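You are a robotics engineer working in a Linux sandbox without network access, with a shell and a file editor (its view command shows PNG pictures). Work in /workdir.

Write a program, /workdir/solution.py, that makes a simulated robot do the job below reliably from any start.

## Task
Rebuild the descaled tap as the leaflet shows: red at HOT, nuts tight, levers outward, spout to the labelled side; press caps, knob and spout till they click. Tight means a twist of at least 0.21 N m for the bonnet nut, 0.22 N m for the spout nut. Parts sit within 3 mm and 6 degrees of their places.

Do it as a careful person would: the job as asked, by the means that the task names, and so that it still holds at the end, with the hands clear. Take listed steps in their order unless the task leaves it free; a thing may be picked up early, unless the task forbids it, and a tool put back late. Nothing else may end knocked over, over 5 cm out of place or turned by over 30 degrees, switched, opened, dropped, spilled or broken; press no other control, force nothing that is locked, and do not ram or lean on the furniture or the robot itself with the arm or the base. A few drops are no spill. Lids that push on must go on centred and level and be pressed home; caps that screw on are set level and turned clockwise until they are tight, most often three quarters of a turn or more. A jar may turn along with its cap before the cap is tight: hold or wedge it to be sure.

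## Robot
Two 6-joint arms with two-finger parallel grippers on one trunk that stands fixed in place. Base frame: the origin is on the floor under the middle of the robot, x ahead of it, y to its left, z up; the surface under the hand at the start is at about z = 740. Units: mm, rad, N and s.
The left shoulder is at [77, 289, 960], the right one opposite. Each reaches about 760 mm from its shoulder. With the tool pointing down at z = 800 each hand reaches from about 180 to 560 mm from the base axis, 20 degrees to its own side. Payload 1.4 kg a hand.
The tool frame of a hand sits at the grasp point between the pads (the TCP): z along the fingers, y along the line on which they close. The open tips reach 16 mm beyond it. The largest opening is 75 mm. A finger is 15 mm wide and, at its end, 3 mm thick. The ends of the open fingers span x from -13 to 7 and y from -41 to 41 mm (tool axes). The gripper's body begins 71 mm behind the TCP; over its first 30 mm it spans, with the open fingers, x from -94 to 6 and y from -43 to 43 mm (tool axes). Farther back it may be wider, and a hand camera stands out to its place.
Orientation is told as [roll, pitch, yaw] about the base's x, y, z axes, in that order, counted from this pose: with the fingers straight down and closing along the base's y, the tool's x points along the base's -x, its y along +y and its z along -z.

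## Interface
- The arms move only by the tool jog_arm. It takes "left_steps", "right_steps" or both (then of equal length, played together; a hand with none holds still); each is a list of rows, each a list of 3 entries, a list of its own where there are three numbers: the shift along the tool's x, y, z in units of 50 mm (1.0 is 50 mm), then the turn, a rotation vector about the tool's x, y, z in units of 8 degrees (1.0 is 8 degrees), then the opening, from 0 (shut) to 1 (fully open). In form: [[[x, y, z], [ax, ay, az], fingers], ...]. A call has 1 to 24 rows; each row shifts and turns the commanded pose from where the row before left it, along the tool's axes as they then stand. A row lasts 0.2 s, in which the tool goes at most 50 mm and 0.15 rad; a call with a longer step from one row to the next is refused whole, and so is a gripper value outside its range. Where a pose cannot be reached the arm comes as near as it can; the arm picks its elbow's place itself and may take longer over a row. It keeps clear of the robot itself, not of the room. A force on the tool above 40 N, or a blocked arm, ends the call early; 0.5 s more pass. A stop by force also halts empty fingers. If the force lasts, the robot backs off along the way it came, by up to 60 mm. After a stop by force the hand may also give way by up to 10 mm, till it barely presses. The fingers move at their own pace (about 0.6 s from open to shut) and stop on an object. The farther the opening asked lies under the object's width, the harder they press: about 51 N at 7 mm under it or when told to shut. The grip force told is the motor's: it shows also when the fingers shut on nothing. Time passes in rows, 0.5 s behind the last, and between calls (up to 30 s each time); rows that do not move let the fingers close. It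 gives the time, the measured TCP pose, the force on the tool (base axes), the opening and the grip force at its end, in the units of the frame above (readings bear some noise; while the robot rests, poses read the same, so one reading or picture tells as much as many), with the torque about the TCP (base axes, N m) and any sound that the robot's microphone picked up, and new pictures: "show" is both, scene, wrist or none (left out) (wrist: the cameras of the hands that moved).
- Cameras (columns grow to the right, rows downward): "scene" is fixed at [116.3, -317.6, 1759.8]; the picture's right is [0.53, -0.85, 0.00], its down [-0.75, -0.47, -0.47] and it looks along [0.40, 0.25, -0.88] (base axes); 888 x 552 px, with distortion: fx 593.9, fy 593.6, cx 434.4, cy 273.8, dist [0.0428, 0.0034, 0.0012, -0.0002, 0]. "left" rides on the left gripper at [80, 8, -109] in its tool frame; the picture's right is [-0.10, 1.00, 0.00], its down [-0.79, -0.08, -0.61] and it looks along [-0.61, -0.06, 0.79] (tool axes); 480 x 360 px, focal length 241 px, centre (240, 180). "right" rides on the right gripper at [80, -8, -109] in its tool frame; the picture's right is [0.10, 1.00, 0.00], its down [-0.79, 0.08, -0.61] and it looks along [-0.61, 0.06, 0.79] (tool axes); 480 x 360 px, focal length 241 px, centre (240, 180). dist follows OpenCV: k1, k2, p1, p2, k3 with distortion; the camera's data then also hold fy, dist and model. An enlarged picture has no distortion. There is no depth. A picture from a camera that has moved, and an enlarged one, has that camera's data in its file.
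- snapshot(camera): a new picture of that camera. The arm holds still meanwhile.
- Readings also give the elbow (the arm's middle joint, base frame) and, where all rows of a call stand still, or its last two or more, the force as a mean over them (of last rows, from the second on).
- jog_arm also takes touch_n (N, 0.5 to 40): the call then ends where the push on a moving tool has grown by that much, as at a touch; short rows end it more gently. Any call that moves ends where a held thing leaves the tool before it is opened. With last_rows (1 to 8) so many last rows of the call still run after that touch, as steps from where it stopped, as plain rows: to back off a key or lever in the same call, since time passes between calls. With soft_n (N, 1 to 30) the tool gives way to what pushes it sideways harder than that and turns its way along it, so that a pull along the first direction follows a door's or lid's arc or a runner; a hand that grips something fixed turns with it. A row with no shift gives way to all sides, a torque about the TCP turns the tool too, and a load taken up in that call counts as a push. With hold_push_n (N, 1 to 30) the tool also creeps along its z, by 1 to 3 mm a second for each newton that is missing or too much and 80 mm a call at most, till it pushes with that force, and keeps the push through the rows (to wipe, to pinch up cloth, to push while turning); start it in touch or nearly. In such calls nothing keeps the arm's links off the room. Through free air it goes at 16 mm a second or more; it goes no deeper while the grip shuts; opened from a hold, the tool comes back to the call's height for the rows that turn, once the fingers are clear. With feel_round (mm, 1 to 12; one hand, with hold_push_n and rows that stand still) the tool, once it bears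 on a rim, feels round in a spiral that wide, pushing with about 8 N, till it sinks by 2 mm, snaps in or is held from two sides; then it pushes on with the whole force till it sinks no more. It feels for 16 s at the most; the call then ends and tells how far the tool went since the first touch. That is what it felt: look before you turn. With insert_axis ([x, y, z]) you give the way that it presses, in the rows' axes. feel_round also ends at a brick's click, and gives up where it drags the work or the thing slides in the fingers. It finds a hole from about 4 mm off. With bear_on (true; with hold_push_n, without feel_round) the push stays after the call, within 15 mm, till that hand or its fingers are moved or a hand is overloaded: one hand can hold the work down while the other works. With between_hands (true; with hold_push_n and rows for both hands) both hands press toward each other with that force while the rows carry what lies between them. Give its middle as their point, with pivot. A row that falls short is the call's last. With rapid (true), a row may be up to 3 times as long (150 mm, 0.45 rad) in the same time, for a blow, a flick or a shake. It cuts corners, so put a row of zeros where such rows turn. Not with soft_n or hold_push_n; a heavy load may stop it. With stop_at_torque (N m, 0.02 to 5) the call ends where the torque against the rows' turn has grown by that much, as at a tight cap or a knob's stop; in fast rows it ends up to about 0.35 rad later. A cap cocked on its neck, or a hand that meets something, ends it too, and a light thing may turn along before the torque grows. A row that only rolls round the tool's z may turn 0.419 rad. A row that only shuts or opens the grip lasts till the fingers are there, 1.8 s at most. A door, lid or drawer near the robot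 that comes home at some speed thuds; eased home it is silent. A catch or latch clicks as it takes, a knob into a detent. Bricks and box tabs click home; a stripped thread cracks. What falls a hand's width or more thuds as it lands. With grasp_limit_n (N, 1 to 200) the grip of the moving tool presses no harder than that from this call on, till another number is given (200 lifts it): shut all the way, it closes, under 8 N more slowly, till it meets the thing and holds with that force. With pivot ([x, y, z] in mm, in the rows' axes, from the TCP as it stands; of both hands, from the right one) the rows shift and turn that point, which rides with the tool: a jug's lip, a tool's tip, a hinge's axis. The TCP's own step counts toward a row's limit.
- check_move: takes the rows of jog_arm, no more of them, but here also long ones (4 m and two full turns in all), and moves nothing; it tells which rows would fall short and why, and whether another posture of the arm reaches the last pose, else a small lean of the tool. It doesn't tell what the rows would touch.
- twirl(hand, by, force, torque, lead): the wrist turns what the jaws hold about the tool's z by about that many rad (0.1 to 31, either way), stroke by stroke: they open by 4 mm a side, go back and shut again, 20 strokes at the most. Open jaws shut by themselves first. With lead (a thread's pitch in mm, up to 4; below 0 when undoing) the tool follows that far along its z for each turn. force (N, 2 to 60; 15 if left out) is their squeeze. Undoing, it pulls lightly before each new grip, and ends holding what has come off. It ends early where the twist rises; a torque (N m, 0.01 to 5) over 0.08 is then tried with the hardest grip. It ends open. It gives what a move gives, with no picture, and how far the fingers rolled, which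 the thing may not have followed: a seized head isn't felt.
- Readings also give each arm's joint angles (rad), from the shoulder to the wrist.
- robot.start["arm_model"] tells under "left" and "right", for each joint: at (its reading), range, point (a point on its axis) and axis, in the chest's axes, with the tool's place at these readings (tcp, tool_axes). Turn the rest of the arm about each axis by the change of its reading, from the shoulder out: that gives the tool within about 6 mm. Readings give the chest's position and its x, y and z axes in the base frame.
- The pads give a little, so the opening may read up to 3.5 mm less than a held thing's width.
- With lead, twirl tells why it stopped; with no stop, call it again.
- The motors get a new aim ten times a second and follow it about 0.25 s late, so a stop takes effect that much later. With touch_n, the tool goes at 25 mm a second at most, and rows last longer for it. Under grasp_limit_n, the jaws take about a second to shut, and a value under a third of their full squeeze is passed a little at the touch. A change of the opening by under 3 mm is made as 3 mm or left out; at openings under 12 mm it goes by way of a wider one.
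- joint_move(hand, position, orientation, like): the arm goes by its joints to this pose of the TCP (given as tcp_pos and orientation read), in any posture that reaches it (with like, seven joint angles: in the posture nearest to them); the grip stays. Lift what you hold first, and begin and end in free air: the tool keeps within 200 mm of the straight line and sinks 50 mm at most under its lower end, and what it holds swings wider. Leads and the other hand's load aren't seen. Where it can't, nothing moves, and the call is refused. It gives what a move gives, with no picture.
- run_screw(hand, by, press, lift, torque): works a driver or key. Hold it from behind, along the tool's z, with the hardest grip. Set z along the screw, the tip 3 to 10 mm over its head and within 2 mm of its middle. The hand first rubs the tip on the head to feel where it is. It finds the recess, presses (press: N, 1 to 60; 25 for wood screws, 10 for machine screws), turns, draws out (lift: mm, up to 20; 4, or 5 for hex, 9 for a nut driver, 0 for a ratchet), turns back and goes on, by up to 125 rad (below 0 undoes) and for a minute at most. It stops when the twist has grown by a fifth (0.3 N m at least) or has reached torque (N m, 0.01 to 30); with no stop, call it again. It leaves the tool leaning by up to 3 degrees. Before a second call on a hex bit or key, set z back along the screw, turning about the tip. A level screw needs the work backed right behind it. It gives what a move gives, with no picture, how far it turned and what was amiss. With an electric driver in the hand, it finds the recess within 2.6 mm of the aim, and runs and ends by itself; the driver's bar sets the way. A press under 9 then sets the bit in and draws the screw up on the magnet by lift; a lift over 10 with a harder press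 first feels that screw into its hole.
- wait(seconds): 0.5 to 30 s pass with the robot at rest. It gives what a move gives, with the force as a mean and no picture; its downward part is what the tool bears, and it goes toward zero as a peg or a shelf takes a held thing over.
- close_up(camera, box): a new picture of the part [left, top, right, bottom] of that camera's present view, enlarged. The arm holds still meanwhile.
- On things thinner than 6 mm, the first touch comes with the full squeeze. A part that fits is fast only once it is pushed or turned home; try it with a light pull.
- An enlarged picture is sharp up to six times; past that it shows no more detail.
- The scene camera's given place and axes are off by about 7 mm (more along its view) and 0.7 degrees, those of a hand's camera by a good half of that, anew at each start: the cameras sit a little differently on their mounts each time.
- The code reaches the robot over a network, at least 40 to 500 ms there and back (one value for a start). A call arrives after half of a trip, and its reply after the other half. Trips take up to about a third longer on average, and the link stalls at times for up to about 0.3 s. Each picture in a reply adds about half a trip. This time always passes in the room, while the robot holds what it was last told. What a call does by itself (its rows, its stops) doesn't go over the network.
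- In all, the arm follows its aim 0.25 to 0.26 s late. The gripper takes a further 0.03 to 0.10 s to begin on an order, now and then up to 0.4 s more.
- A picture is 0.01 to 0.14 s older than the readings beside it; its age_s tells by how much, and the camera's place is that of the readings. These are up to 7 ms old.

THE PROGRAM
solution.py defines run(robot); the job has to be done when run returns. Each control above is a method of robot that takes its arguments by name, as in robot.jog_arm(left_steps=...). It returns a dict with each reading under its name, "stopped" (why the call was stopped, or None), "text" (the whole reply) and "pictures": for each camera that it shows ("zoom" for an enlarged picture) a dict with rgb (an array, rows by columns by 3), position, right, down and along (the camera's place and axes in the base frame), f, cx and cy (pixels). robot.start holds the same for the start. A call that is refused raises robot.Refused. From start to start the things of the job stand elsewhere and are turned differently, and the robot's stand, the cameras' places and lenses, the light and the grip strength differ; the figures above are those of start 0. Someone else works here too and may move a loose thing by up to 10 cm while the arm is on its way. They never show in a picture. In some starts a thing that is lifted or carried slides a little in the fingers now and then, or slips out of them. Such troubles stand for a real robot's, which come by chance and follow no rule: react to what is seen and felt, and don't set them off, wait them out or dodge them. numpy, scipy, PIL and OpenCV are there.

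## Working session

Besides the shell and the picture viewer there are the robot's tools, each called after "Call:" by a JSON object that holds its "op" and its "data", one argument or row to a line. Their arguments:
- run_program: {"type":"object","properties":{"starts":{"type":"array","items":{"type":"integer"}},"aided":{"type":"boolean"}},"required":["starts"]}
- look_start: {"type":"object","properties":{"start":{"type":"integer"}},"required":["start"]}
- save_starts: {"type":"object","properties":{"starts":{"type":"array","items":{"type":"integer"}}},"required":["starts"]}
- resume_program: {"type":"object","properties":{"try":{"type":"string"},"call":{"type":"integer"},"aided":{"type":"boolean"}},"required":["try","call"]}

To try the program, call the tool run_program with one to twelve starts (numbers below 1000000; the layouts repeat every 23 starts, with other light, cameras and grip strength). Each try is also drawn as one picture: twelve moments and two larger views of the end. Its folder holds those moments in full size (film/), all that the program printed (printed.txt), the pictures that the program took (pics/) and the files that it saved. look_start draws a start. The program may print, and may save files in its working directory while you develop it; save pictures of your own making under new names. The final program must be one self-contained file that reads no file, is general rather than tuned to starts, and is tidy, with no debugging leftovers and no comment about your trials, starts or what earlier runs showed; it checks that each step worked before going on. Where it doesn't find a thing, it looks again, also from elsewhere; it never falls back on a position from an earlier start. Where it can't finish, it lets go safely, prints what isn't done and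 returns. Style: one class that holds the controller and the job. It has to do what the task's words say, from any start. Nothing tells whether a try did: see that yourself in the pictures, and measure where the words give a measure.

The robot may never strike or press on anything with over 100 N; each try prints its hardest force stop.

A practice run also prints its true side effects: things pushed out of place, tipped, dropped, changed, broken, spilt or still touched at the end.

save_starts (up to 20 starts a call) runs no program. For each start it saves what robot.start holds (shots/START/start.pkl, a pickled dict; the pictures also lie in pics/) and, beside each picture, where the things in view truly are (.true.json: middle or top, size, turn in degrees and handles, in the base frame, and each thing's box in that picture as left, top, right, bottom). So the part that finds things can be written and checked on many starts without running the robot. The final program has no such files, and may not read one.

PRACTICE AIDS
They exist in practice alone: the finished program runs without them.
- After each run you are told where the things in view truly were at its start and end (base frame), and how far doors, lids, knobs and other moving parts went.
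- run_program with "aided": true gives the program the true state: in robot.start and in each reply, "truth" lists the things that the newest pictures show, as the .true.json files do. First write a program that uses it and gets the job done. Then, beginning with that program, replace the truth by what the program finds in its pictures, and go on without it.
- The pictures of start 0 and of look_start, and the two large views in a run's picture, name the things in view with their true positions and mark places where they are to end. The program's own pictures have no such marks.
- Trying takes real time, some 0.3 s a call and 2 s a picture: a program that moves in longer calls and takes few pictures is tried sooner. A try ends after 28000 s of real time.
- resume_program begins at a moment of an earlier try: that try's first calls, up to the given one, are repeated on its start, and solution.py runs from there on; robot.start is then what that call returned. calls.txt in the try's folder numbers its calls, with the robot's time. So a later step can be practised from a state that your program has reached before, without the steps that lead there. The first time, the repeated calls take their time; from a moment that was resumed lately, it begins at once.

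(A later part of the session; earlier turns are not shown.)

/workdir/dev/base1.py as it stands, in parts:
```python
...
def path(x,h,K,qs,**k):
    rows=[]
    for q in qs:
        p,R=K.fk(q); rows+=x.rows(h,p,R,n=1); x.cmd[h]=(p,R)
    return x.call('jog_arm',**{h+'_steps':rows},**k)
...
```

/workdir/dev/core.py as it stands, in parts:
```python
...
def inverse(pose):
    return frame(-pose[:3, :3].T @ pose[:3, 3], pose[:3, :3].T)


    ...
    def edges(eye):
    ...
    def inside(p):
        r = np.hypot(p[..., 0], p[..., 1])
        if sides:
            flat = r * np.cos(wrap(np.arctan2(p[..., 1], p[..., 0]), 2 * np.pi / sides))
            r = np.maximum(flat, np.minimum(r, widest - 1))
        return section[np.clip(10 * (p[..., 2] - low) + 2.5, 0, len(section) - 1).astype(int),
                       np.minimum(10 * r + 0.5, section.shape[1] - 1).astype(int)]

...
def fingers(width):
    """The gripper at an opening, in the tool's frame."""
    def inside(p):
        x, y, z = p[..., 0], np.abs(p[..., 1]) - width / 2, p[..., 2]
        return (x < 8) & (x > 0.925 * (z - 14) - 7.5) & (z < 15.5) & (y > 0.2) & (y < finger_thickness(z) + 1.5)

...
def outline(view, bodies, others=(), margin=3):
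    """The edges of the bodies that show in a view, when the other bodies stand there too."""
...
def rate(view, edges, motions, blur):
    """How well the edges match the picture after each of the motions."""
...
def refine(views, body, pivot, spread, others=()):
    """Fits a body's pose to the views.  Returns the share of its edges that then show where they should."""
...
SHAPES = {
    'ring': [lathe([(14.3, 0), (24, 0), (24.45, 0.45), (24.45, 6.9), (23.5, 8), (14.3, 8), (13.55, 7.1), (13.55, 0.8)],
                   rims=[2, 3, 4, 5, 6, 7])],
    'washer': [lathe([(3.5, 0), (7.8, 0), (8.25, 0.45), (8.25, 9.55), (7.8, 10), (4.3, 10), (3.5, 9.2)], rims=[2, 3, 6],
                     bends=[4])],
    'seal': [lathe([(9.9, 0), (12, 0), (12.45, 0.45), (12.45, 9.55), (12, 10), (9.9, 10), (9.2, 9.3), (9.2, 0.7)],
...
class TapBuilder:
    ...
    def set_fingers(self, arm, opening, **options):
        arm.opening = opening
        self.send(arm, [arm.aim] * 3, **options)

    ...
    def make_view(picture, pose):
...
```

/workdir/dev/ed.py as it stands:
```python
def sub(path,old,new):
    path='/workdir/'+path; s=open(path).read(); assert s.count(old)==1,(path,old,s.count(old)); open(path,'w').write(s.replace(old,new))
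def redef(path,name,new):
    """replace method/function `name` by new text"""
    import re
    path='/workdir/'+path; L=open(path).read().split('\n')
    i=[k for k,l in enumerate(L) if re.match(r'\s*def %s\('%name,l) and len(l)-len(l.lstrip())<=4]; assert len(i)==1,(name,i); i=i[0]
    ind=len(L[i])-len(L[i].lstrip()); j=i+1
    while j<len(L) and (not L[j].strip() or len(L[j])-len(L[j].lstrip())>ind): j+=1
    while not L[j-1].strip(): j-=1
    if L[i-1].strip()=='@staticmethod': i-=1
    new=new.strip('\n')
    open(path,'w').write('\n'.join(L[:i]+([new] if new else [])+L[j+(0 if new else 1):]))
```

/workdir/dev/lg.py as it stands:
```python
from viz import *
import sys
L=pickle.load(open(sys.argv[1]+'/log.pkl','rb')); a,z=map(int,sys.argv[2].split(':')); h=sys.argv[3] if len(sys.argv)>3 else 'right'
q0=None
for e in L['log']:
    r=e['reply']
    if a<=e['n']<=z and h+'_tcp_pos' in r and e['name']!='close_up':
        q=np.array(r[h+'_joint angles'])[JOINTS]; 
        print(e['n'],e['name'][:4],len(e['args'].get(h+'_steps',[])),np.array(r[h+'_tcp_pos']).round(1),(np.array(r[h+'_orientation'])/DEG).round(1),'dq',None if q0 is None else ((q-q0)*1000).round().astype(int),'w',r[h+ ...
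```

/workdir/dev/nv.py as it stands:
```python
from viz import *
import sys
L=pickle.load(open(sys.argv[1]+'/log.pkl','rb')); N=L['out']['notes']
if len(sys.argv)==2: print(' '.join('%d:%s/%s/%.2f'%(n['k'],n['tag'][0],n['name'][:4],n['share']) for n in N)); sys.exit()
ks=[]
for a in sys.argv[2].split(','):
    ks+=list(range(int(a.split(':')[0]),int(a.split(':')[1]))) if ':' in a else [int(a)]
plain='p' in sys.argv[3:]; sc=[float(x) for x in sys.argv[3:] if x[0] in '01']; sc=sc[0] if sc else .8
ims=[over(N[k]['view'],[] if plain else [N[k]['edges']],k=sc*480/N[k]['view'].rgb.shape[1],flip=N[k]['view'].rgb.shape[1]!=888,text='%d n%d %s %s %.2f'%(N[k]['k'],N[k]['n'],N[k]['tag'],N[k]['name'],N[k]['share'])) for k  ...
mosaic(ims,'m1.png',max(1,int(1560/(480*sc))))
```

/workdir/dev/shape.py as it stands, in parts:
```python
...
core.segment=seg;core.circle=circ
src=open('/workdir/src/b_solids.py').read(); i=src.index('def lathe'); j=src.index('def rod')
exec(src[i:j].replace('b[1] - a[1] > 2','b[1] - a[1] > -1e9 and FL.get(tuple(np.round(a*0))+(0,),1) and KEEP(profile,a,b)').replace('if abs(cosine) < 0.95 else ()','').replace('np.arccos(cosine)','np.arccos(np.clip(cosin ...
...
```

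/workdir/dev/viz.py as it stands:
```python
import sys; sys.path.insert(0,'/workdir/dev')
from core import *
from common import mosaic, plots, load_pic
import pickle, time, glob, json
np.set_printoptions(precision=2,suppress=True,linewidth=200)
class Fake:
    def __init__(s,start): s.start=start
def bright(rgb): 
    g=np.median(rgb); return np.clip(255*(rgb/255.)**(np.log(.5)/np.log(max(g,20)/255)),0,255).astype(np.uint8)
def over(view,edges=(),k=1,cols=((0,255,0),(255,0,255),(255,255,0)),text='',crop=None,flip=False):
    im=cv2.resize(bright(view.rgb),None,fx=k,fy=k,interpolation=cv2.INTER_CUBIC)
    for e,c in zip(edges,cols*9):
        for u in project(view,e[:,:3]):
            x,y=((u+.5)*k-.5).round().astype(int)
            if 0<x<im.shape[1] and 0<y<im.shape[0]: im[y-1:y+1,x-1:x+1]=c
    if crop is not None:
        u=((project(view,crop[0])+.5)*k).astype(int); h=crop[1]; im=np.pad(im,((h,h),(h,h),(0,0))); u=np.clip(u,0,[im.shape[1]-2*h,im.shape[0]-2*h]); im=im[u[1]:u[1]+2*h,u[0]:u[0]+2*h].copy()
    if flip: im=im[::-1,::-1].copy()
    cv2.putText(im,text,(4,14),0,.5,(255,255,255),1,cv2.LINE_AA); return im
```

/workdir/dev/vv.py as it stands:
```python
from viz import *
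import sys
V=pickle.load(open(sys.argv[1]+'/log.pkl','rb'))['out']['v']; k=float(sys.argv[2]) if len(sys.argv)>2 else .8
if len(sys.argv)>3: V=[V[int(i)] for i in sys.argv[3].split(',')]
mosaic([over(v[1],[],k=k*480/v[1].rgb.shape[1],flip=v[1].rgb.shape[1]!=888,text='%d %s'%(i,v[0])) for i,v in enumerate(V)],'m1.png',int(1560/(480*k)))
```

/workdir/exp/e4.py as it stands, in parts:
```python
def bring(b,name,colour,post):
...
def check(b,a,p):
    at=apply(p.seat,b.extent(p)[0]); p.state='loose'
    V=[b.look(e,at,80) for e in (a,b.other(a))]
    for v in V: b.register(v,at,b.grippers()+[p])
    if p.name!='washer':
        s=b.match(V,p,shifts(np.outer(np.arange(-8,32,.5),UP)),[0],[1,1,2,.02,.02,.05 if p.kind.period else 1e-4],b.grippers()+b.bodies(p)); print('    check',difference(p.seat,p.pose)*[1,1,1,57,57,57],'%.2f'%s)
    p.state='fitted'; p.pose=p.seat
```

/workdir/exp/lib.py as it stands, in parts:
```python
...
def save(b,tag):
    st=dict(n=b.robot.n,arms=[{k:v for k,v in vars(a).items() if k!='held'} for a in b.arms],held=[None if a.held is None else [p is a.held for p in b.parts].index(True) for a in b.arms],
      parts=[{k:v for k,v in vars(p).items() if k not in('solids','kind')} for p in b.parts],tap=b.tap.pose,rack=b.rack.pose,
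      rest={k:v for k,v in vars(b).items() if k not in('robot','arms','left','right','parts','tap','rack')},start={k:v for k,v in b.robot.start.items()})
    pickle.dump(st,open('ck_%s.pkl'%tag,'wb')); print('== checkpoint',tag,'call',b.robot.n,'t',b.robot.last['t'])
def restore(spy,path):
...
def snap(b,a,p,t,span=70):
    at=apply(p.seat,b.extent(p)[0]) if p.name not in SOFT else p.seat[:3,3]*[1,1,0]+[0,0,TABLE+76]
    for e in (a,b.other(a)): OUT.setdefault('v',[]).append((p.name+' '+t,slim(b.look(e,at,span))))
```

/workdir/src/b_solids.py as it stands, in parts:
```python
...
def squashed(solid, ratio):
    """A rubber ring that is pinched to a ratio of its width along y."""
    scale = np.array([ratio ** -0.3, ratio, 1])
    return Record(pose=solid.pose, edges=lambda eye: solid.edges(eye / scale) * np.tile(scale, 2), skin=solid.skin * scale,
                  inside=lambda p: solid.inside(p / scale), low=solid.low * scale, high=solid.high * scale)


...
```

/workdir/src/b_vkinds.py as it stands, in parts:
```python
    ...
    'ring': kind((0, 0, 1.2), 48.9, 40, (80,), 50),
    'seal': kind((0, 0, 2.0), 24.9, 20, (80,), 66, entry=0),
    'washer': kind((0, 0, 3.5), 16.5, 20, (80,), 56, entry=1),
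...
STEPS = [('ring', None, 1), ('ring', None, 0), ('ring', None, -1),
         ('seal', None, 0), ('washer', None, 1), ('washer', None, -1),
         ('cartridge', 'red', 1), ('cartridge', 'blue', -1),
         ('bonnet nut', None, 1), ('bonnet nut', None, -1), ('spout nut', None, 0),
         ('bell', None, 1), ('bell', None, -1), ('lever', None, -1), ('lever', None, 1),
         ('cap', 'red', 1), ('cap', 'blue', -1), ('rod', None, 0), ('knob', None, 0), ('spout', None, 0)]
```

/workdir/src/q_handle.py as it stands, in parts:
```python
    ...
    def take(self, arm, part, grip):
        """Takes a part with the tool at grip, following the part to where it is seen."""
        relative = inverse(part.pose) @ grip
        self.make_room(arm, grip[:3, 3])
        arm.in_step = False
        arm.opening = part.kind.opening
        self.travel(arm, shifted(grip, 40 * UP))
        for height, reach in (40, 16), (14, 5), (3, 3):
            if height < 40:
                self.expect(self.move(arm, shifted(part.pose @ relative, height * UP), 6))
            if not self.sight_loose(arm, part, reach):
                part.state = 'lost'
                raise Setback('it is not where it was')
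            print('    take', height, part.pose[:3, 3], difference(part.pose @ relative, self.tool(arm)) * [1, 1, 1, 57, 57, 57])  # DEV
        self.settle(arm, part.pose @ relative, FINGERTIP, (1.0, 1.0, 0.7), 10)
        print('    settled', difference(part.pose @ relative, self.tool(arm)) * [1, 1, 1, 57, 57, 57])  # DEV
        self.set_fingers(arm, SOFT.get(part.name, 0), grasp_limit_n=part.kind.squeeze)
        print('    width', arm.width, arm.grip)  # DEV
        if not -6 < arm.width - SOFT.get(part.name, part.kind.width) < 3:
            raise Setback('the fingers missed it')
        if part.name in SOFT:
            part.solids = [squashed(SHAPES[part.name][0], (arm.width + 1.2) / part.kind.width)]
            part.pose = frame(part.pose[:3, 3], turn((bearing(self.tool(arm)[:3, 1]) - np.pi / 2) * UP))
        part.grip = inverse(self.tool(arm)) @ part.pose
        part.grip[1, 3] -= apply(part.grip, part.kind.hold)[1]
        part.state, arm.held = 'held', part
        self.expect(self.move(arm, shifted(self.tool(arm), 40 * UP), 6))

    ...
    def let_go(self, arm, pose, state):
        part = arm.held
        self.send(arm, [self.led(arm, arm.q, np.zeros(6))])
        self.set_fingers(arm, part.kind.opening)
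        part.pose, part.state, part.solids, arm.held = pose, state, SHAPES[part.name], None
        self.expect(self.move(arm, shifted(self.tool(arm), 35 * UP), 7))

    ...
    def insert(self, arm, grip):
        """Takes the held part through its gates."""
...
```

Call:
{"op": "resume_program", "data": {
  "try": "017_start4",
  "call": 224
}}

```text
start 4: the program ran to its end; ended at 957 s after 276 calls; force stops 0; side effects: none; picture: runs/024_start4/film.png
truly, at the start (base frame, mm): trim ring middle [406.0, -224.0, 744.0], turned -99.0 degrees; trim ring middle [378.0, -322.0, 744.0], turned -89.0 degrees; trim ring middle [421.0, -468.0, 744.0], turned -68.0 degrees; seat washer middle [407.0, 106.0, 745.0], turned -110.0 degrees; red cartridge middle [585.0, 220.0, 791.0], turned -90.0 degrees; valve bell middle [456.0, -318.0, 761.0], turned -94.0 degrees; tap lever middle [654.0, -234.0, 746.0], turned -107.0 degrees; seat washer middle [395.0, 159.0, 745.0], turned -57.0 degrees; blue cartridge middle [585.0, 275.0, 791.0], turned -90.0 degrees; valve bell middle [466.0, -394.0, 761.0], turned -99.0 degrees; tap lever middle [647.0, -447.0, 746.0], turned -127.0 degrees; spout seal middle [421.0, 46.0, 745.0], turned -59.0 degrees; lift rod middle [585.0, 165.0, 785.0], turned -90.0 degrees; bonnet nut middle [490.0, 169.0, 747.0], turned -106.0 degrees; red index cap middle [553.0, -404.0, 746.0], turned -92.0 degrees; bonnet nut middle [437.0, 271.0, 747.0], turned -120.0 degrees
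truly, at the end (base frame, mm): trim ring middle [520.0, -101.0, 794.0], turned -101.0 degrees; trim ring middle [519.0, -24.0, 794.0], turned -54.0 degrees; trim ring middle [520.0, -176.0, 794.0], turned -29.0 degrees; seat washer middle [520.0, -176.0, 801.0], turned -120.0 degrees; red cartridge middle [521.0, -24.0, 841.0], turned -115.0 degrees; valve bell middle [456.0, -318.0, 761.0], turned -94.0 degrees; tap lever middle [654.0, -234.0, 746.0], turned -107.0 degrees; blue cartridge middle [521.0, -175.0, 844.0], turned -131.0 degrees; valve bell middle [466.0, -394.0, 761.0], turned -99.0 degrees; tap lever middle [647.0, -447.0, 746.0], turned -127.0 degrees; spout seal middle [512.0, -75.0, 800.0], turned 127.0 degrees; lift rod middle [585.0, 165.0, 785.0], turned -90.0 degrees; bonnet nut middle [490.0, 169.0, 747.0], turned -106.0 degrees; red index cap middle [553.0, -404.0, 746.0], turned -92.0 degrees; bonnet nut middle [437.0, 271.0, 747.0], turned -120.0 degrees; blue index cap middle [533.0, -327.0, 746.0], turned -83.0 degrees
48  1.42 -0.  ]
    held cam [-1.13 -2.75 -0.32] grip change [ 0.56 -0.51 -0.32 -0.29 -0.27  0.  ] 0.87
    line_up 80 h 24.9 [ -6.66   4.52 -20.87   0.57   0.65   0.09]
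    held cam [-1.23 -3.76 -1.23] grip change [-0.26  0.16  0.52 -0.41 -0.36  0.  ] 0.93
    line_up 80 h 2.2 [ 2.04 -0.9  -0.    0.46 -0.03  0.46]
    held cam [-1.29 -3.68 -1.04] grip change [0.   0.05 0.01 0.11 0.07 0.  ] 0.91
    line_up 80 h 2.7 [ 0.63 -0.59 -0.    0.44  0.25  0.43]
    held cam [-1.32 -3.86 -1.48] grip change [-0.13 -0.01  0.13 -0.27 -0.1   0.  ] 0.91
    line_up 80 h 3.1 [ 0.31 -0.11 -0.    0.96  0.33  0.32]
      dip lead 27 left 9.6 [-2.3  0.1  0.8]
      dip lead 37 left 4.3 [-0.5 -0.6  1.6]
      dip lead 41 left 3.5 [-6.3  4.1  2.2]
      dip lead 45 left 3.4 [-2.3  1.   3.7]
      dip lead 49 left 3.0 [-5.1  3.1  3.7]
    held cam [-0.53 -3.06  1.57] grip change [ 0.47 -0.38 -0.6   0.29  0.32 -0.  ] 0.93
    gate 80 sunk 8.6 at -3.1 [-0.17  0.74  0.   -0.92  0.3  -0.  ]
    left [ 0.89 -0.78  9.83 -0.16 -0.35  0.05] [ 0.5 -0.3  5. ]
    pressed [ 0.6   0.12  6.37  0.01 -0.23 -0.01] [ 1.7 -1.2  7.5]
    check [ 0.81  0.37  7.16 -0.12  0.72  0.  ] 0.98
== checkpoint 6 call 456 t 887.7
## cartridge -1 left  tilt 50
    take 40 [571.24 277.17 763.55] [ 5.11  0.02 42.58  0.52 -0.28  0.3 ]
    take 14 [571.72 278.08 763.64] [ 2.02 -1.07 15.73 -0.14 -0.49 -0.16]
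    take 3 [571.3  278.68 763.32] [ 1.38  0.18  3.53  0.27 -0.08  0.22]
    settled [-0.   -0.29  0.23  0.16  0.39  0.2 ]
    width 13.7 31.9
    held cam [-3.71 -4.63 -2.43] grip change [ 0.25  0.67  1.92 -0.34 -0.78 -0.  ] 0.75
    line_up 80 h 9.8 [ 5.56  2.37 -5.8   0.12 -0.08  0.  ]
    held cam [-4.77 -3.86 -3.28] grip change [ 0.32 -0.75 -0.54  0.21  0.5   0.  ] 0.87
    line_up 80 h 3.6 [ 0.63 -1.03 -0.    0.8  -1.09  0.01]
    held cam [-4.68 -4.15 -3.1 ] grip change [-0.11  0.07 -0.08 -0.07 -0.15 -0.  ] 0.84
    line_up 80 h 4.6 [ 0.13 -0.49 -0.    1.13 -0.92 -0.  ]
      dip lead 27 left 11.1 [-1.4  0.9  1.7]
      dip lead 38 left 2.4 [-5.9  6.4  1.7]
      dip lead 42 left 1.3 [-5.4  4.2  3.6]
    held cam [-5.32 -2.26 -0.37] grip change [ 1.13 -1.72 -0.46 -0.04  0.32  0.  ] 0.88
    gate 80 sunk 10.2 at -3.4 [-0.5   0.54  0.    0.16  2.19  0.  ]
    left [-0.1   0.21 10.96 -0.08 -0.09  0.  ] [-2.1  2.3  3.6]
    pressed [-1.18  0.38  9.39  0.19  0.08 -0.  ] [-0.2  0.2  6.8]
    check [-0.87  0.04 11.25  0.45  1.61 -0.  ] 0.63
== checkpoint 7 call 500 t 955.2
calls 500 sim t 955.2 real 389 cpu 48
```

```bash
cd /workdir && head -90 runs/024_start4/printed.txt | cut -c1-170; python3 dev/vv.py runs/024_start4 0.6
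```

```text
## seal 0 right  tilt 20
    take 40 [416.95  40.98 741.16] [-0.56 -0.62 41.18  0.1  -0.29 -0.09]
    take 14 [416.65  41.44 741.79] [ 1.52  1.42 16.02  0.48 -0.53  0.  ]
    take 3 [416.61  41.41 741.91] [ 0.94  0.93  4.97  0.11 -0.22 -0.09]
    settled [ 0.3  -0.12  0.52 -0.2   0.05  0.15]
    width 17.0 2.7
    held cam [-0.04 -1.07 -0.67] grip change [ 6.82  3.79 -3.82  0.11  1.01 -0.  ] 0.70
    line_up 80 h 9.2 [-5.21 -2.37 -5.17  0.04 -1.04  0.05]
    held cam [-0.2  -0.97 -1.56] grip change [-1.39 -0.8   1.11 -0.08  0.59 -0.  ] 0.77
    line_up 80 h 4.4 [ 1.18 -0.13 -0.   -0.14 -1.13  0.07]
    held cam [-0.49  1.17 -1.68] grip change [ 0.64  0.4  -0.55  0.23 -0.14 -0.  ] 0.81
    line_up 80 h 4.2 [-0.21 -0.96 -0.   -0.5  -1.13  0.12]
    held cam [-0.18  0.61 -1.81] grip change [-1.77 -1.02  1.46 -0.62  0.6  -0.  ] 0.78
    line_up 80 h 5.9 [ 2.21  1.74 -0.    0.49 -1.79  0.16]
    held cam [-0.15 -0.47 -1.81] grip change [-2.55 -1.18  1.97 -0.12  1.06  0.  ] 0.83
    line_up 80 h 8.8 [ 1.39  2.25 -4.82  0.47 -1.98  0.18]
    held cam [-0.38  0.6  -1.57] grip change [-0.1  -0.06  0.03 -0.13 -0.07  0.  ] 0.89
    line_up 80 h 3.8 [ 0.7  -0.73 -0.    0.03 -2.3   0.14]
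    held cam [ 0.21 -0.8  -1.43] grip change [ 0.12 -0.03 -0.07 -0.18 -0.08 -0.  ] 0.87
    line_up 80 h 4.0 [-0.46  1.3  -0.    0.88 -1.92  0.12]
    held cam [-0.52  0.16 -1.63] grip change [ 0.09  0.13 -0.08  0.11  0.08  0.  ] 0.90
    line_up 80 h 4.2 [ 0.26 -0.84 -0.    0.03 -2.09 -0.  ]
      dip lead 27 left -0.7 [-3.1 -2.   0.5]
    check [ 0.09  0.14 -9.12  0.06 -0.79  0.  ] 0.68
== checkpoint 3 call 301 t 634.2
## washer 1 right  tilt 26
    take 40 [390.8  153.9  742.88] [-11.81   0.09  33.09  -0.34   0.3    0.17]
    take 14 [391.04 154.3  743.28] [-1.58  0.58 14.63  0.11  0.01  0.38]
    take 3 [391.09 153.73 743.24] [-0.8   1.22  4.21  0.19 -0.2  -0.03]
    settled [-0.79  0.55  0.4  -0.53 -0.6   0.06]
    width 14.1 3.9
    held cam [ 0.16 -0.39 -1.85] grip change [ 0.71  0.33  1.45 -0.35  0.11 -0.  ] 0.86
    line_up 80 h 7.3 [ 3.63  1.51 -3.31  0.87 -0.94  0.11]
    held cam [ 0.57 -1.01 -3.22] grip change [-0.05 -0.09  0.06 -0.16 -0.    0.  ] 0.92
    line_up 80 h 2.8 [ 0.21  0.9  -0.    1.17 -0.35  0.13]
    held cam [ 0.52 -1.07 -2.78] grip change [ 0.07  0.03 -0.06 -0.09 -0.01  0.  ] 0.89
    line_up 80 h 3.2 [-0.26  0.21 -0.    1.15 -0.21  0.12]
      dip lead 27 left -0.7 [-2.3 -1.2 -0.3]
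== checkpoint 4 call 343 t 709.1
## washer -1 right  tilt 20
    take 40 [402.21 102.11 742.5 ] [-9.57 -2.29 34.21 -0.69  0.41 -0.51]
    take 14 [403.41 101.44 742.76] [-1.36  4.74 17.41  0.7  -0.61  0.37]
    take 3 [403.18 101.49 742.41] [-3.51  0.08  0.43 -0.43  0.34  0.26]
    settled [-0.76  1.12 -0.03 -0.95 -1.11  0.09]
    width 13.3 5.1
    held cam [-0.49 -0.12  0.35] grip change [ 1.81  0.69  0.76 -0.4  -0.27  0.  ] 0.77
    line_up 80 h 12.4 [ 3.26 -1.72 -8.35  0.48 -0.6   0.13]
    held cam [-0.91 -0.09 -0.66] grip change [-0.13  0.01  0.08 -0.    0.11  0.  ] 0.75
    line_up 80 h 3.1 [ 0.4  -0.42 -0.    0.85  0.83  0.17]
      dip lead 27 left 1.7 [-1.2 -0.7  2.7]
== checkpoint 5 call 382 t 777.1
## cartridge 1 left  tilt 26
    take 40 [572.64 223.32 763.55] [-2.6  -6.47 37.86 -0.01  0.34 -0.76]
    take 14 [572.79 222.98 763.3 ] [-1.98  1.42 12.11 -0.04  0.22 -0.04]
    take 3 [572.63 220.21 763.3 ] [-0.25  2.71  1.76  0.32  0.07  0.09]
    settled [-0.63  0.61  0.12 -1.01  0.34 -0.2 ]
    width 13.7 39.9
    held cam [-1.41 -4.3   0.05] grip change [ 1.1  -0.7   0.88 -0.3  -0.08  0.  ] 0.94
    line_up 80 h 10.4 [ 2.63  7.85 -6.44  0.44 -0.17  0.22]
    held cam [-1.37 -3.47 -1.08] grip change [-0.14  0.02  0.14  0.08  0.36 -0.  ] 0.92
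    line_up 80 h 3.4 [-0.02 -0.93 -0.   -0.71 -0.01  0.27]
    held cam [-1.16 -3.89 -1.3 ] grip change [-0.21  0.03  0.11 -0.11  0.16 -0.  ] 0.93
    line_up 80 h 3.9 [ 0.29 -0.2  -0.   -0.25 -0.29  0.34]
      dip lead 27 left 2.7 [-1.3  1.1  0.7]
      dip lead 31 left 1.3 [-5.4  3.7  1.6]
    held cam [-0.16 -3.07  0.73] grip change [-0.02  0.02 -0.15  0.26  0.27  0.  ] 0.94
    gate 80 sunk 7.5 at -1.8 [ 1.46 -0.41  0.   -0.48  1.42 -0.  ]
    held cam [-1.13 -2.75 -0.32] grip change [ 0.56 -0.51 -0.32 -0.29 -0.27  0.  ] 0.87
    line_up 80 h 24.9 [ -6.66   4.52 -20.87   0.57   0.65   0.09]
    held cam [-1.23 -3.76 -1.23] grip change [-0.26  0.16  0.52 -0.41 -0.36  0.  ] 0.93
    line_up 80 h 2.2 [ 2.04 -0.9  -0.    0.46 -0.03  0.46]
    held cam [-1.29 -3.68 -1.04] grip change [0.   0.05 0.01 0.11 0.07 0.  ] 0.91
    line_up 80 h 2.7 [ 0.63 -0.59 -0.    0.44  0.25  0.43]
    held cam [-1.32 -3.86 -1.48] grip change [-0.13 -0.01  0.13 -0.27 -0.1   0.  ] 0.91
    line_up 80 h 3.1 [ 0.31 -0.11 -0.    0.96  0.33  0.32]
      dip lead 27 left 9.6 [-2.3  0.1  0.8]
      dip lead 37 left 4.3 [-0.5 -0.6  1.6]
      dip lead 41 left 3.5 [-6.3  4.1  2.2]
      dip lead 45 left 3.4 [-2.3  1.   3.7]
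      dip lead 49 left 3.0 [-5.1  3.1  3.7]
    held cam [-0.53 -3.06  1.57] grip change [ 0.47 -0.38 -0.6   0.29  0.32 -0.  ] 0.93
    gate 80 sunk 8.6 at -3.1 [-0.17  0.74  0.   -0.92  0.3  -0.  ]
    left [ 0.89 -0.78  9.83 -0.16 -0.35  0.05] [ 0.5 -0.3  5. ]
    pressed [ 0.6   0.12  6.37  0.01 -0.23 -0.01] [ 1.7 -1.2  7.5]
    check [ 0.81  0.37  7.16 -0.12  0.72  0.  ] 0.98
== checkpoint 6 call 456 t 887.7
## cartridge -1 left  tilt 50
    take 40 [571.24 277.17 763.55] [ 5.11  0.02 42.58  0.52 -0.28  0.3 ]
    take 14 [571.72 278.08 763.64] [ 2.02 -1.07 15.73 -0.14 -0.49 -0.16]
    take 3 [571.3  278.68 763.32] [ 1.38  0.18  3.53  0.27 -0.08  0.22]
```

View /workdir/m1.png

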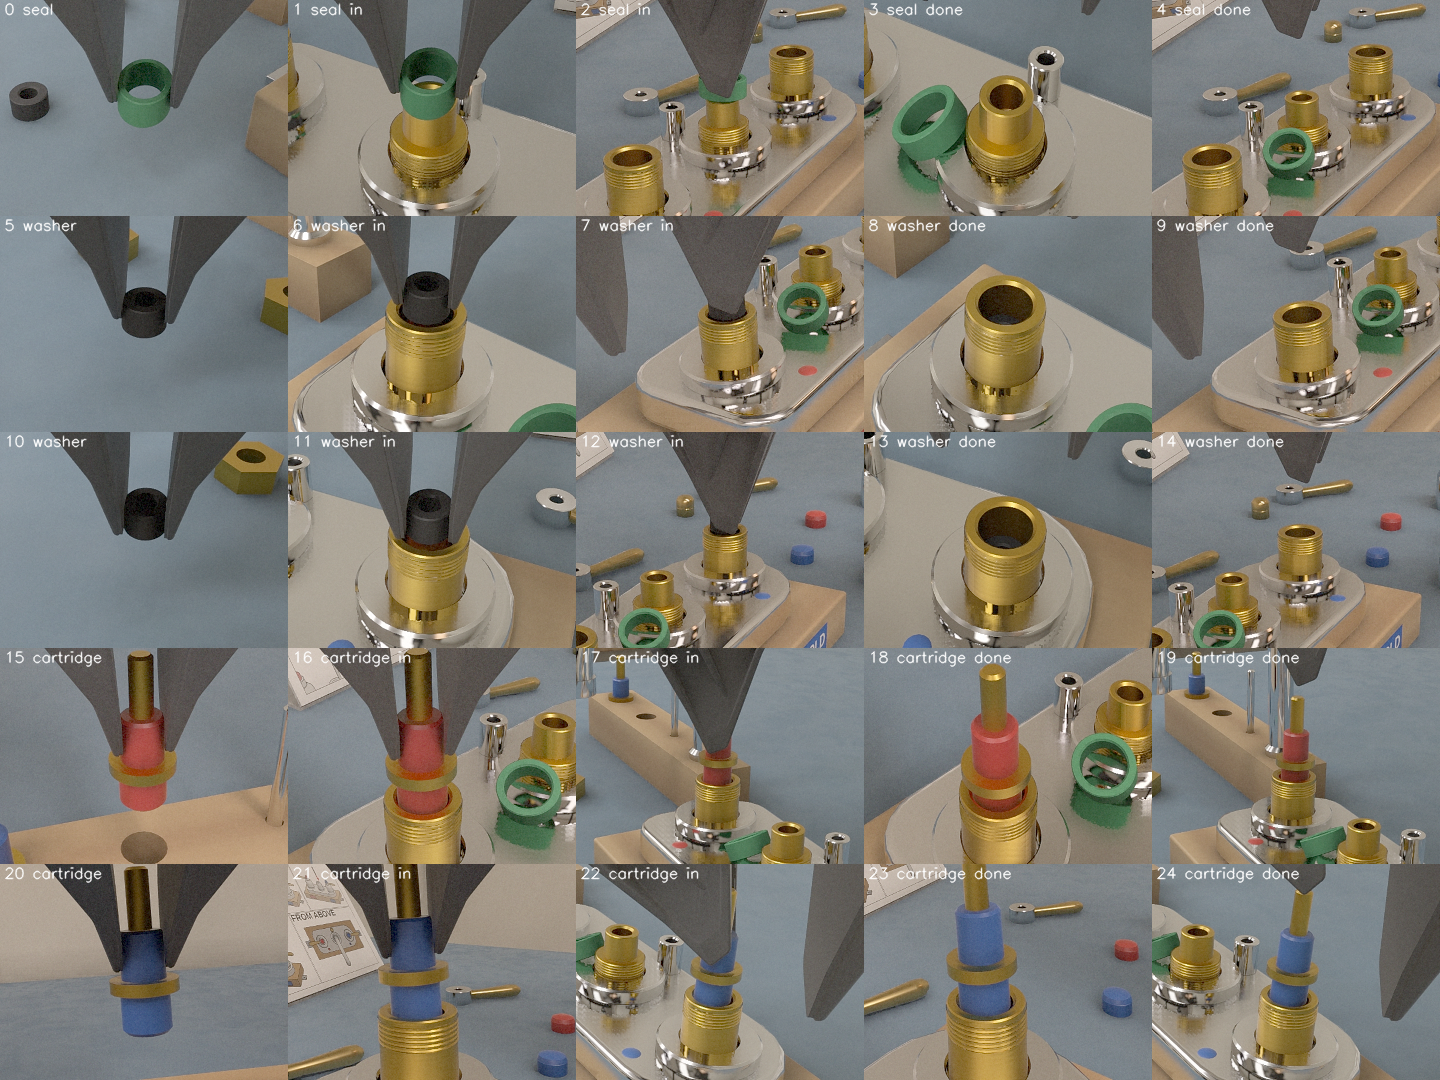

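```bash
cd /workdir && python3 dev/nv.py runs/024_start4 | cut -c1-900; python3 dev/lg.py runs/024_start4 285:301; python3 dev/nv.py runs/024_start4 5,6,29,30,33,34 1.05
```

```text
0:m/seal/0.96 1:m/seal/1.00 2:m/seal/0.99 3:r/ring/0.81 4:r/ring/0.93 5:m/seal/0.70 6:m/seal/0.70 7:r/ring/0.84 8:r/ring/0.94 9:m/seal/0.77 10:m/seal/0.77 11:r/ring/0.85 12:r/ring/0.94 13:m/seal/0.81 14:m/seal/0.81 15:r/ring/0.84 16:r/ring/0.93 17:m/seal/0.78 18:m/seal/0.78 19:r/ring/0.83 20:r/ring/0.94 21:m/seal/0.83 22:m/seal/0.83 23:r/ring/0.85 24:r/ring/0.93 25:m/seal/0.89 26:m/seal/0.89 27:r/ring/0.83 28:r/ring/0.94 29:m/seal/0.87 30:m/seal/0.87 31:r/ring/0.80 32:r/ring/0.94 33:m/seal/0.90 34:m/seal/0.90 35:r/ring/0.79 36:r/ring/0.91 37:m/seal/0.68 38:m/seal/0.68 39:m/wash/0.85 40:m/wash/0.80 41:m/wash/0.81 42:r/seal/0.87 43:r/seal/0.86 44:m/wash/0.86 45:m/wash/0.86 46:r/seal/0.84 47:r/seal/0.84 48:m/wash/0.92 49:m/wash/0.92 50:r/seal/0.86 51:r/seal/0.78 52:m/wash/0.89 53:m/wash/0.89 54:r/seal/0.88 55:r/seal/0.83 56:m/wash/0.83 57:m/wash/0.81 58:m/wash/0.86 59:r/wash/0.87 60:r/wash/
287 jog_ 5 [517.2 -93.6 851.5] [ -1.6 -24.6  23.9] dq None w 17.0 3.0 F [0 1 0] Tz -0.01
288 jog_ 5 [515.8 -94.2 851.3] [ -1.5 -24.2  23.9] dq [-2  0  0  7 -2  0] w 17.0 3.0 F [0 0 0] Tz -0.01
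289 jog_ 5 [517.1 -93.5 851.7] [ -1.3 -24.6  23.9] dq [ 0  0  0 -7 -4  0] w 17.0 2.7 F [0 0 0] Tz -0.03
292 jog_ 7 [515.9 -93.3 846.7] [ -1.3 -24.1  23.9] dq [ 2 10  2 -1  0  0] w 17.0 3.4 F [-3 -2  0] Tz 0.0
295 jog_ 1 [516.2 -92.6 847.6] [ -1.3 -24.2  24. ] dq [ 0 -2 -2  1  0  0] w 17.0 2.9 F [2 1 0] Tz -0.02
296 jog_ 3 [516.2 -92.6 847.7] [ -1.3 -24.2  24. ] dq [0 0 0 0 0 0] w 41.1 0.1 F [1 1 0] Tz -0.02
297 jog_ 7 [516.  -93.1 883. ] [ -1.3 -24.1  24. ] dq [  0 -33 -89 122   0  -2] w 41.1 0.0 F [ 1  0 -2] Tz -0.04
```

View /workdir/m1.png

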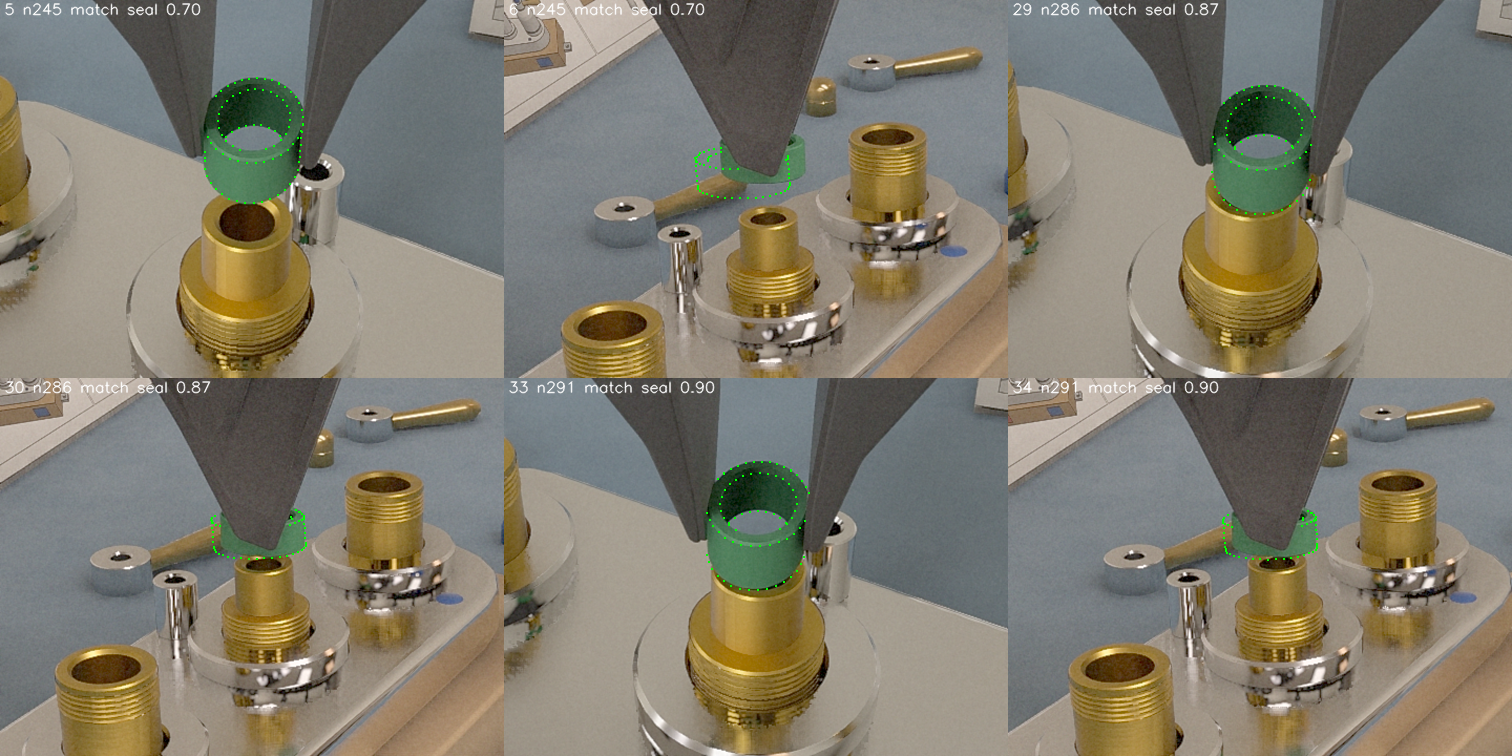

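```bash
cd /workdir && cat dev/viz.py | head -40; cat > dev/sq.py <<'E'
from viz import *
L=pickle.load(open('runs/024_start4/log.pkl','rb')); N=L['out']['notes']
def full(v):
    w=TapBuilder.make_view(dict(rgb=v.rgb,f=v.f,cx=v.centre[0]+.5,cy=v.centre[1]+.5),v.pose); w.grain=v.grain; return w
def sq(solid,scale):
    scale=np.array(scale)
    return Record(pose=solid.pose, edges=lambda eye: solid.edges(eye / scale) * np.tile(scale, 2), skin=solid.skin * scale,inside=lambda p: solid.inside(p / scale), low=solid.low * scale, high=solid.high * scale)
for name,ks,rs in (('seal',(33,34),(.66,.68,.70,.72,.74)),('washer',(52,53),(.84,.87,.9,.93,.96))):
  V=[full(N[k]['view']) for k in ks]; n=N[ks[0]]; print(name,n['arms'][1][1])
  pose=n['poses'][-1][1]
  tool=V[0].pose@inverse(L['start'] and np.eye(4))
  others=[Record(pose=n['arms'][1][0],solids=fingers(n['arms'][1][1]))]
  for r in rs:
    row=[]
    for bu in (1,1.03,1.06,1.09,1.12,1.15):
        b=Record(pose=pose.copy(),solids=[sq(SHAPES[name][0],(bu,r,1))])
        s=refine(V,b,np.array([0,0,5.]),[2,2,2,.02,.02,1e-4],others); row.append('%.2f/%.3f'%(s,sum(rate(v,outline(v,[b],others),np.eye(4)[None],1)[0] for v in V)))
    print(r,*row)
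E
python3 dev/sq.py
```

```text
import sys; sys.path.insert(0,'/workdir/dev')
from core import *
from common import mosaic, plots, load_pic
import pickle, time, glob, json
np.set_printoptions(precision=2,suppress=True,linewidth=200)
class Fake:
    def __init__(s,start): s.start=start
def bright(rgb): 
    g=np.median(rgb); return np.clip(255*(rgb/255.)**(np.log(.5)/np.log(max(g,20)/255)),0,255).astype(np.uint8)
def over(view,edges=(),k=1,cols=((0,255,0),(255,0,255),(255,255,0)),text='',crop=None,flip=False):
    im=cv2.resize(bright(view.rgb),None,fx=k,fy=k,interpolation=cv2.INTER_CUBIC)
    for e,c in zip(edges,cols*9):
        for u in project(view,e[:,:3]):
            x,y=((u+.5)*k-.5).round().astype(int)
            if 0<x<im.shape[1] and 0<y<im.shape[0]: im[y-1:y+1,x-1:x+1]=c
    if crop is not None:
        u=((project(view,crop[0])+.5)*k).astype(int); h=crop[1]; im=np.pad(im,((h,h),(h,h),(0,0))); u=np.clip(u,0,[im.shape[1]-2*h,im.shape[0]-2*h]); im=im[u[1]:u[1]+2*h,u[0]:u[0]+2*h].copy()
    if flip: im=im[::-1,::-1].copy()
    cv2.putText(im,text,(4,14),0,.5,(255,255,255),1,cv2.LINE_AA); return im
seal 17.0
0.66 0.68/1.069 0.81/1.054 0.74/0.987 0.77/0.958 0.76/0.917 0.72/0.877
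0.68 0.77/1.195 0.86/1.189 0.83/1.083 0.80/1.066 0.79/0.999 0.76/0.984
0.7 0.89/1.304 0.93/1.238 0.89/1.153 0.87/1.099 0.91/1.056 0.85/1.017
0.72 0.93/1.293 0.87/1.182 0.86/1.084 0.86/1.028 0.82/1.008 0.81/0.960
0.74 0.90/1.251 0.82/1.127 0.80/1.036 0.83/0.937 0.83/0.900 0.77/0.875
washer 14.1
0.84 0.79/1.115 0.83/0.991 0.74/0.823 0.73/0.757 0.73/0.766 0.70/0.708
0.87 0.79/1.143 0.78/1.013 0.75/0.882 0.68/0.761 0.72/0.805 0.66/0.745
0.9 0.87/1.133 0.86/1.060 0.81/0.878 0.81/0.792 0.80/0.815 0.77/0.770
0.93 0.86/1.085 0.85/0.998 0.75/0.830 0.76/0.740 0.70/0.745 0.64/0.693
0.96 0.71/1.048 0.77/0.927 0.67/0.785 0.70/0.714 0.61/0.737 0.57/0.677
```

```bash
cd /workdir && python3 - <<'E'
import sys; sys.path.insert(0,'/workdir/dev')
from ed import *
sub('src/b_solids.py',"np.array([ratio ** -0.3, ratio, 1])","np.array([1, ratio, 1])")
sub('src/q_handle.py',"(arm.width + 1.2) / part","(arm.width + 0.6) / part")
sub('src/b_vkinds.py',"(80,), 66, entry=0)","(80,), 66, entry=1)")
E
cat > exp/m.py <<'E'
def main(spy):
    b=restore(spy,'/workdir/runs/017_start4/ck_2.pkl')
    a,p,g2=bring(b,*STEPS[3]); b.insert(a,g2); save(b,'in'); snap(b,a,p,'in',50)
    for w in (20,23,26):
        b.set_fingers(a,w); print(a.width,a.grip,b.tool(a)[:3,3]); snap(b,a,p,'%d'%w,50)
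    b.let_go(a,p.seat,'fitted'); check(b,a,p); snap(b,a,p,'done',50); save(b,'3')
E
dev/mk.sh exp/lib.py exp/e4.py exp/m.py
```

```text
(no output)
```

Call:
{"op": "resume_program", "data": {
  "try": "017_start4",
  "call": 224
}}

```text
start 4: the program ran to its end; ended at 594 s after 51 calls; force stops 0; side effects: none; picture: runs/025_start4/film.png
truly, at the start (base frame, mm): trim ring middle [406.0, -224.0, 744.0], turned -99.0 degrees; trim ring middle [378.0, -322.0, 744.0], turned -89.0 degrees; trim ring middle [421.0, -468.0, 744.0], turned -68.0 degrees; seat washer middle [407.0, 106.0, 745.0], turned -110.0 degrees; red cartridge middle [585.0, 220.0, 791.0], turned -90.0 degrees; valve bell middle [456.0, -318.0, 761.0], turned -94.0 degrees; tap lever middle [654.0, -234.0, 746.0], turned -107.0 degrees; seat washer middle [395.0, 159.0, 745.0], turned -57.0 degrees; blue cartridge middle [585.0, 275.0, 791.0], turned -90.0 degrees; valve bell middle [466.0, -394.0, 761.0], turned -99.0 degrees; tap lever middle [647.0, -447.0, 746.0], turned -127.0 degrees; spout seal middle [421.0, 46.0, 745.0], turned -59.0 degrees; lift rod middle [585.0, 165.0, 785.0], turned -90.0 degrees; bonnet nut middle [490.0, 169.0, 747.0], turned -106.0 degrees; red index cap middle [553.0, -404.0, 746.0], turned -92.0 degrees; bonnet nut middle [437.0, 271.0, 747.0], turned -120.0 degrees
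truly, at the end (base frame, mm): trim ring middle [519.0, -101.0, 794.0], turned -101.0 degrees; trim ring middle [519.0, -24.0, 794.0], turned -54.0 degrees; trim ring middle [520.0, -176.0, 794.0], turned -29.0 degrees; seat washer middle [407.0, 106.0, 745.0], turned -110.0 degrees; red cartridge middle [585.0, 220.0, 791.0], turned -90.0 degrees; valve bell middle [456.0, -318.0, 761.0], turned -94.0 degrees; tap lever middle [654.0, -234.0, 746.0], turned -107.0 degrees; seat washer middle [395.0, 159.0, 745.0], turned -57.0 degrees; blue cartridge middle [585.0, 275.0, 791.0], turned -90.0 degrees; valve bell middle [466.0, -394.0, 761.0], turned -99.0 degrees; tap lever middle [647.0, -447.0, 746.0], turned -127.0 degrees; spout seal middle [521.0, -100.0, 823.0], turned -86.0 degrees; lift rod middle [585.0, 165.0, 785.0], turned -90.0 degrees; bonnet nut middle [490.0, 169.0, 747.0], turned -106.0 degrees; red index cap middle [553.0, -404.0, 746.0], turned -92.0 degrees; blue index cap middle [533.0, -327.0, 746.0], turned -83.0 degrees
## seal 0 right  tilt 20
    take 40 [417.12  40.94 741.44] [-0.8  -0.3  41.21  0.12 -0.26 -0.03]
    take 14 [416.98  41.28 741.89] [ 1.8   2.24 16.62  0.5  -0.54  0.01]
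    take 3 [416.95  41.16 741.62] [ 1.23  1.62  5.38  0.36 -0.38 -0.11]
    settled [-0.33  0.31  0.04 -0.08  0.15  0.2 ]
    width 17.4 3.2
    held cam [-0.18 -0.56 -0.74] grip change [ 0.86  0.48  0.86  0.29 -0.34 -0.  ] 0.95
    line_up 80 h 12.8 [ 1.17  2.21 -8.82 -0.22  0.56  0.1 ]
    held cam [ 0.4  -1.01 -1.84] grip change [-0.09 -0.01  0.05 -0.03 -0.02  0.  ] 0.94
    line_up 80 h 3.5 [-0.54  0.28 -0.   -0.24  0.12  0.11]
      dip lead 27 left 2.8 [-1.9 -0.1  0.1]
      dip lead 31 left 2.5 [-0.9  0.3  0.9]
      dip lead 35 left -3.1 [-5.8 -2.3  1.6]
== checkpoint in call 257 t 579.5
20.0 0.1 [ 513.85 -105.77  834.95]
23.7 1.3 [ 513.95 -106.16  833.95]
26.6 0.0 [ 514.12 -106.36  834.32]
    check [ 0.3   0.32 12.37  2.48  4.52  0.01] 0.97
== checkpoint 3 call 275 t 592.2
calls 275 sim t 592.2 real 71 cpu 9
```

```bash
cd /workdir && python3 dev/vv.py runs/025_start4 0.8
```

```text
(no output)
```

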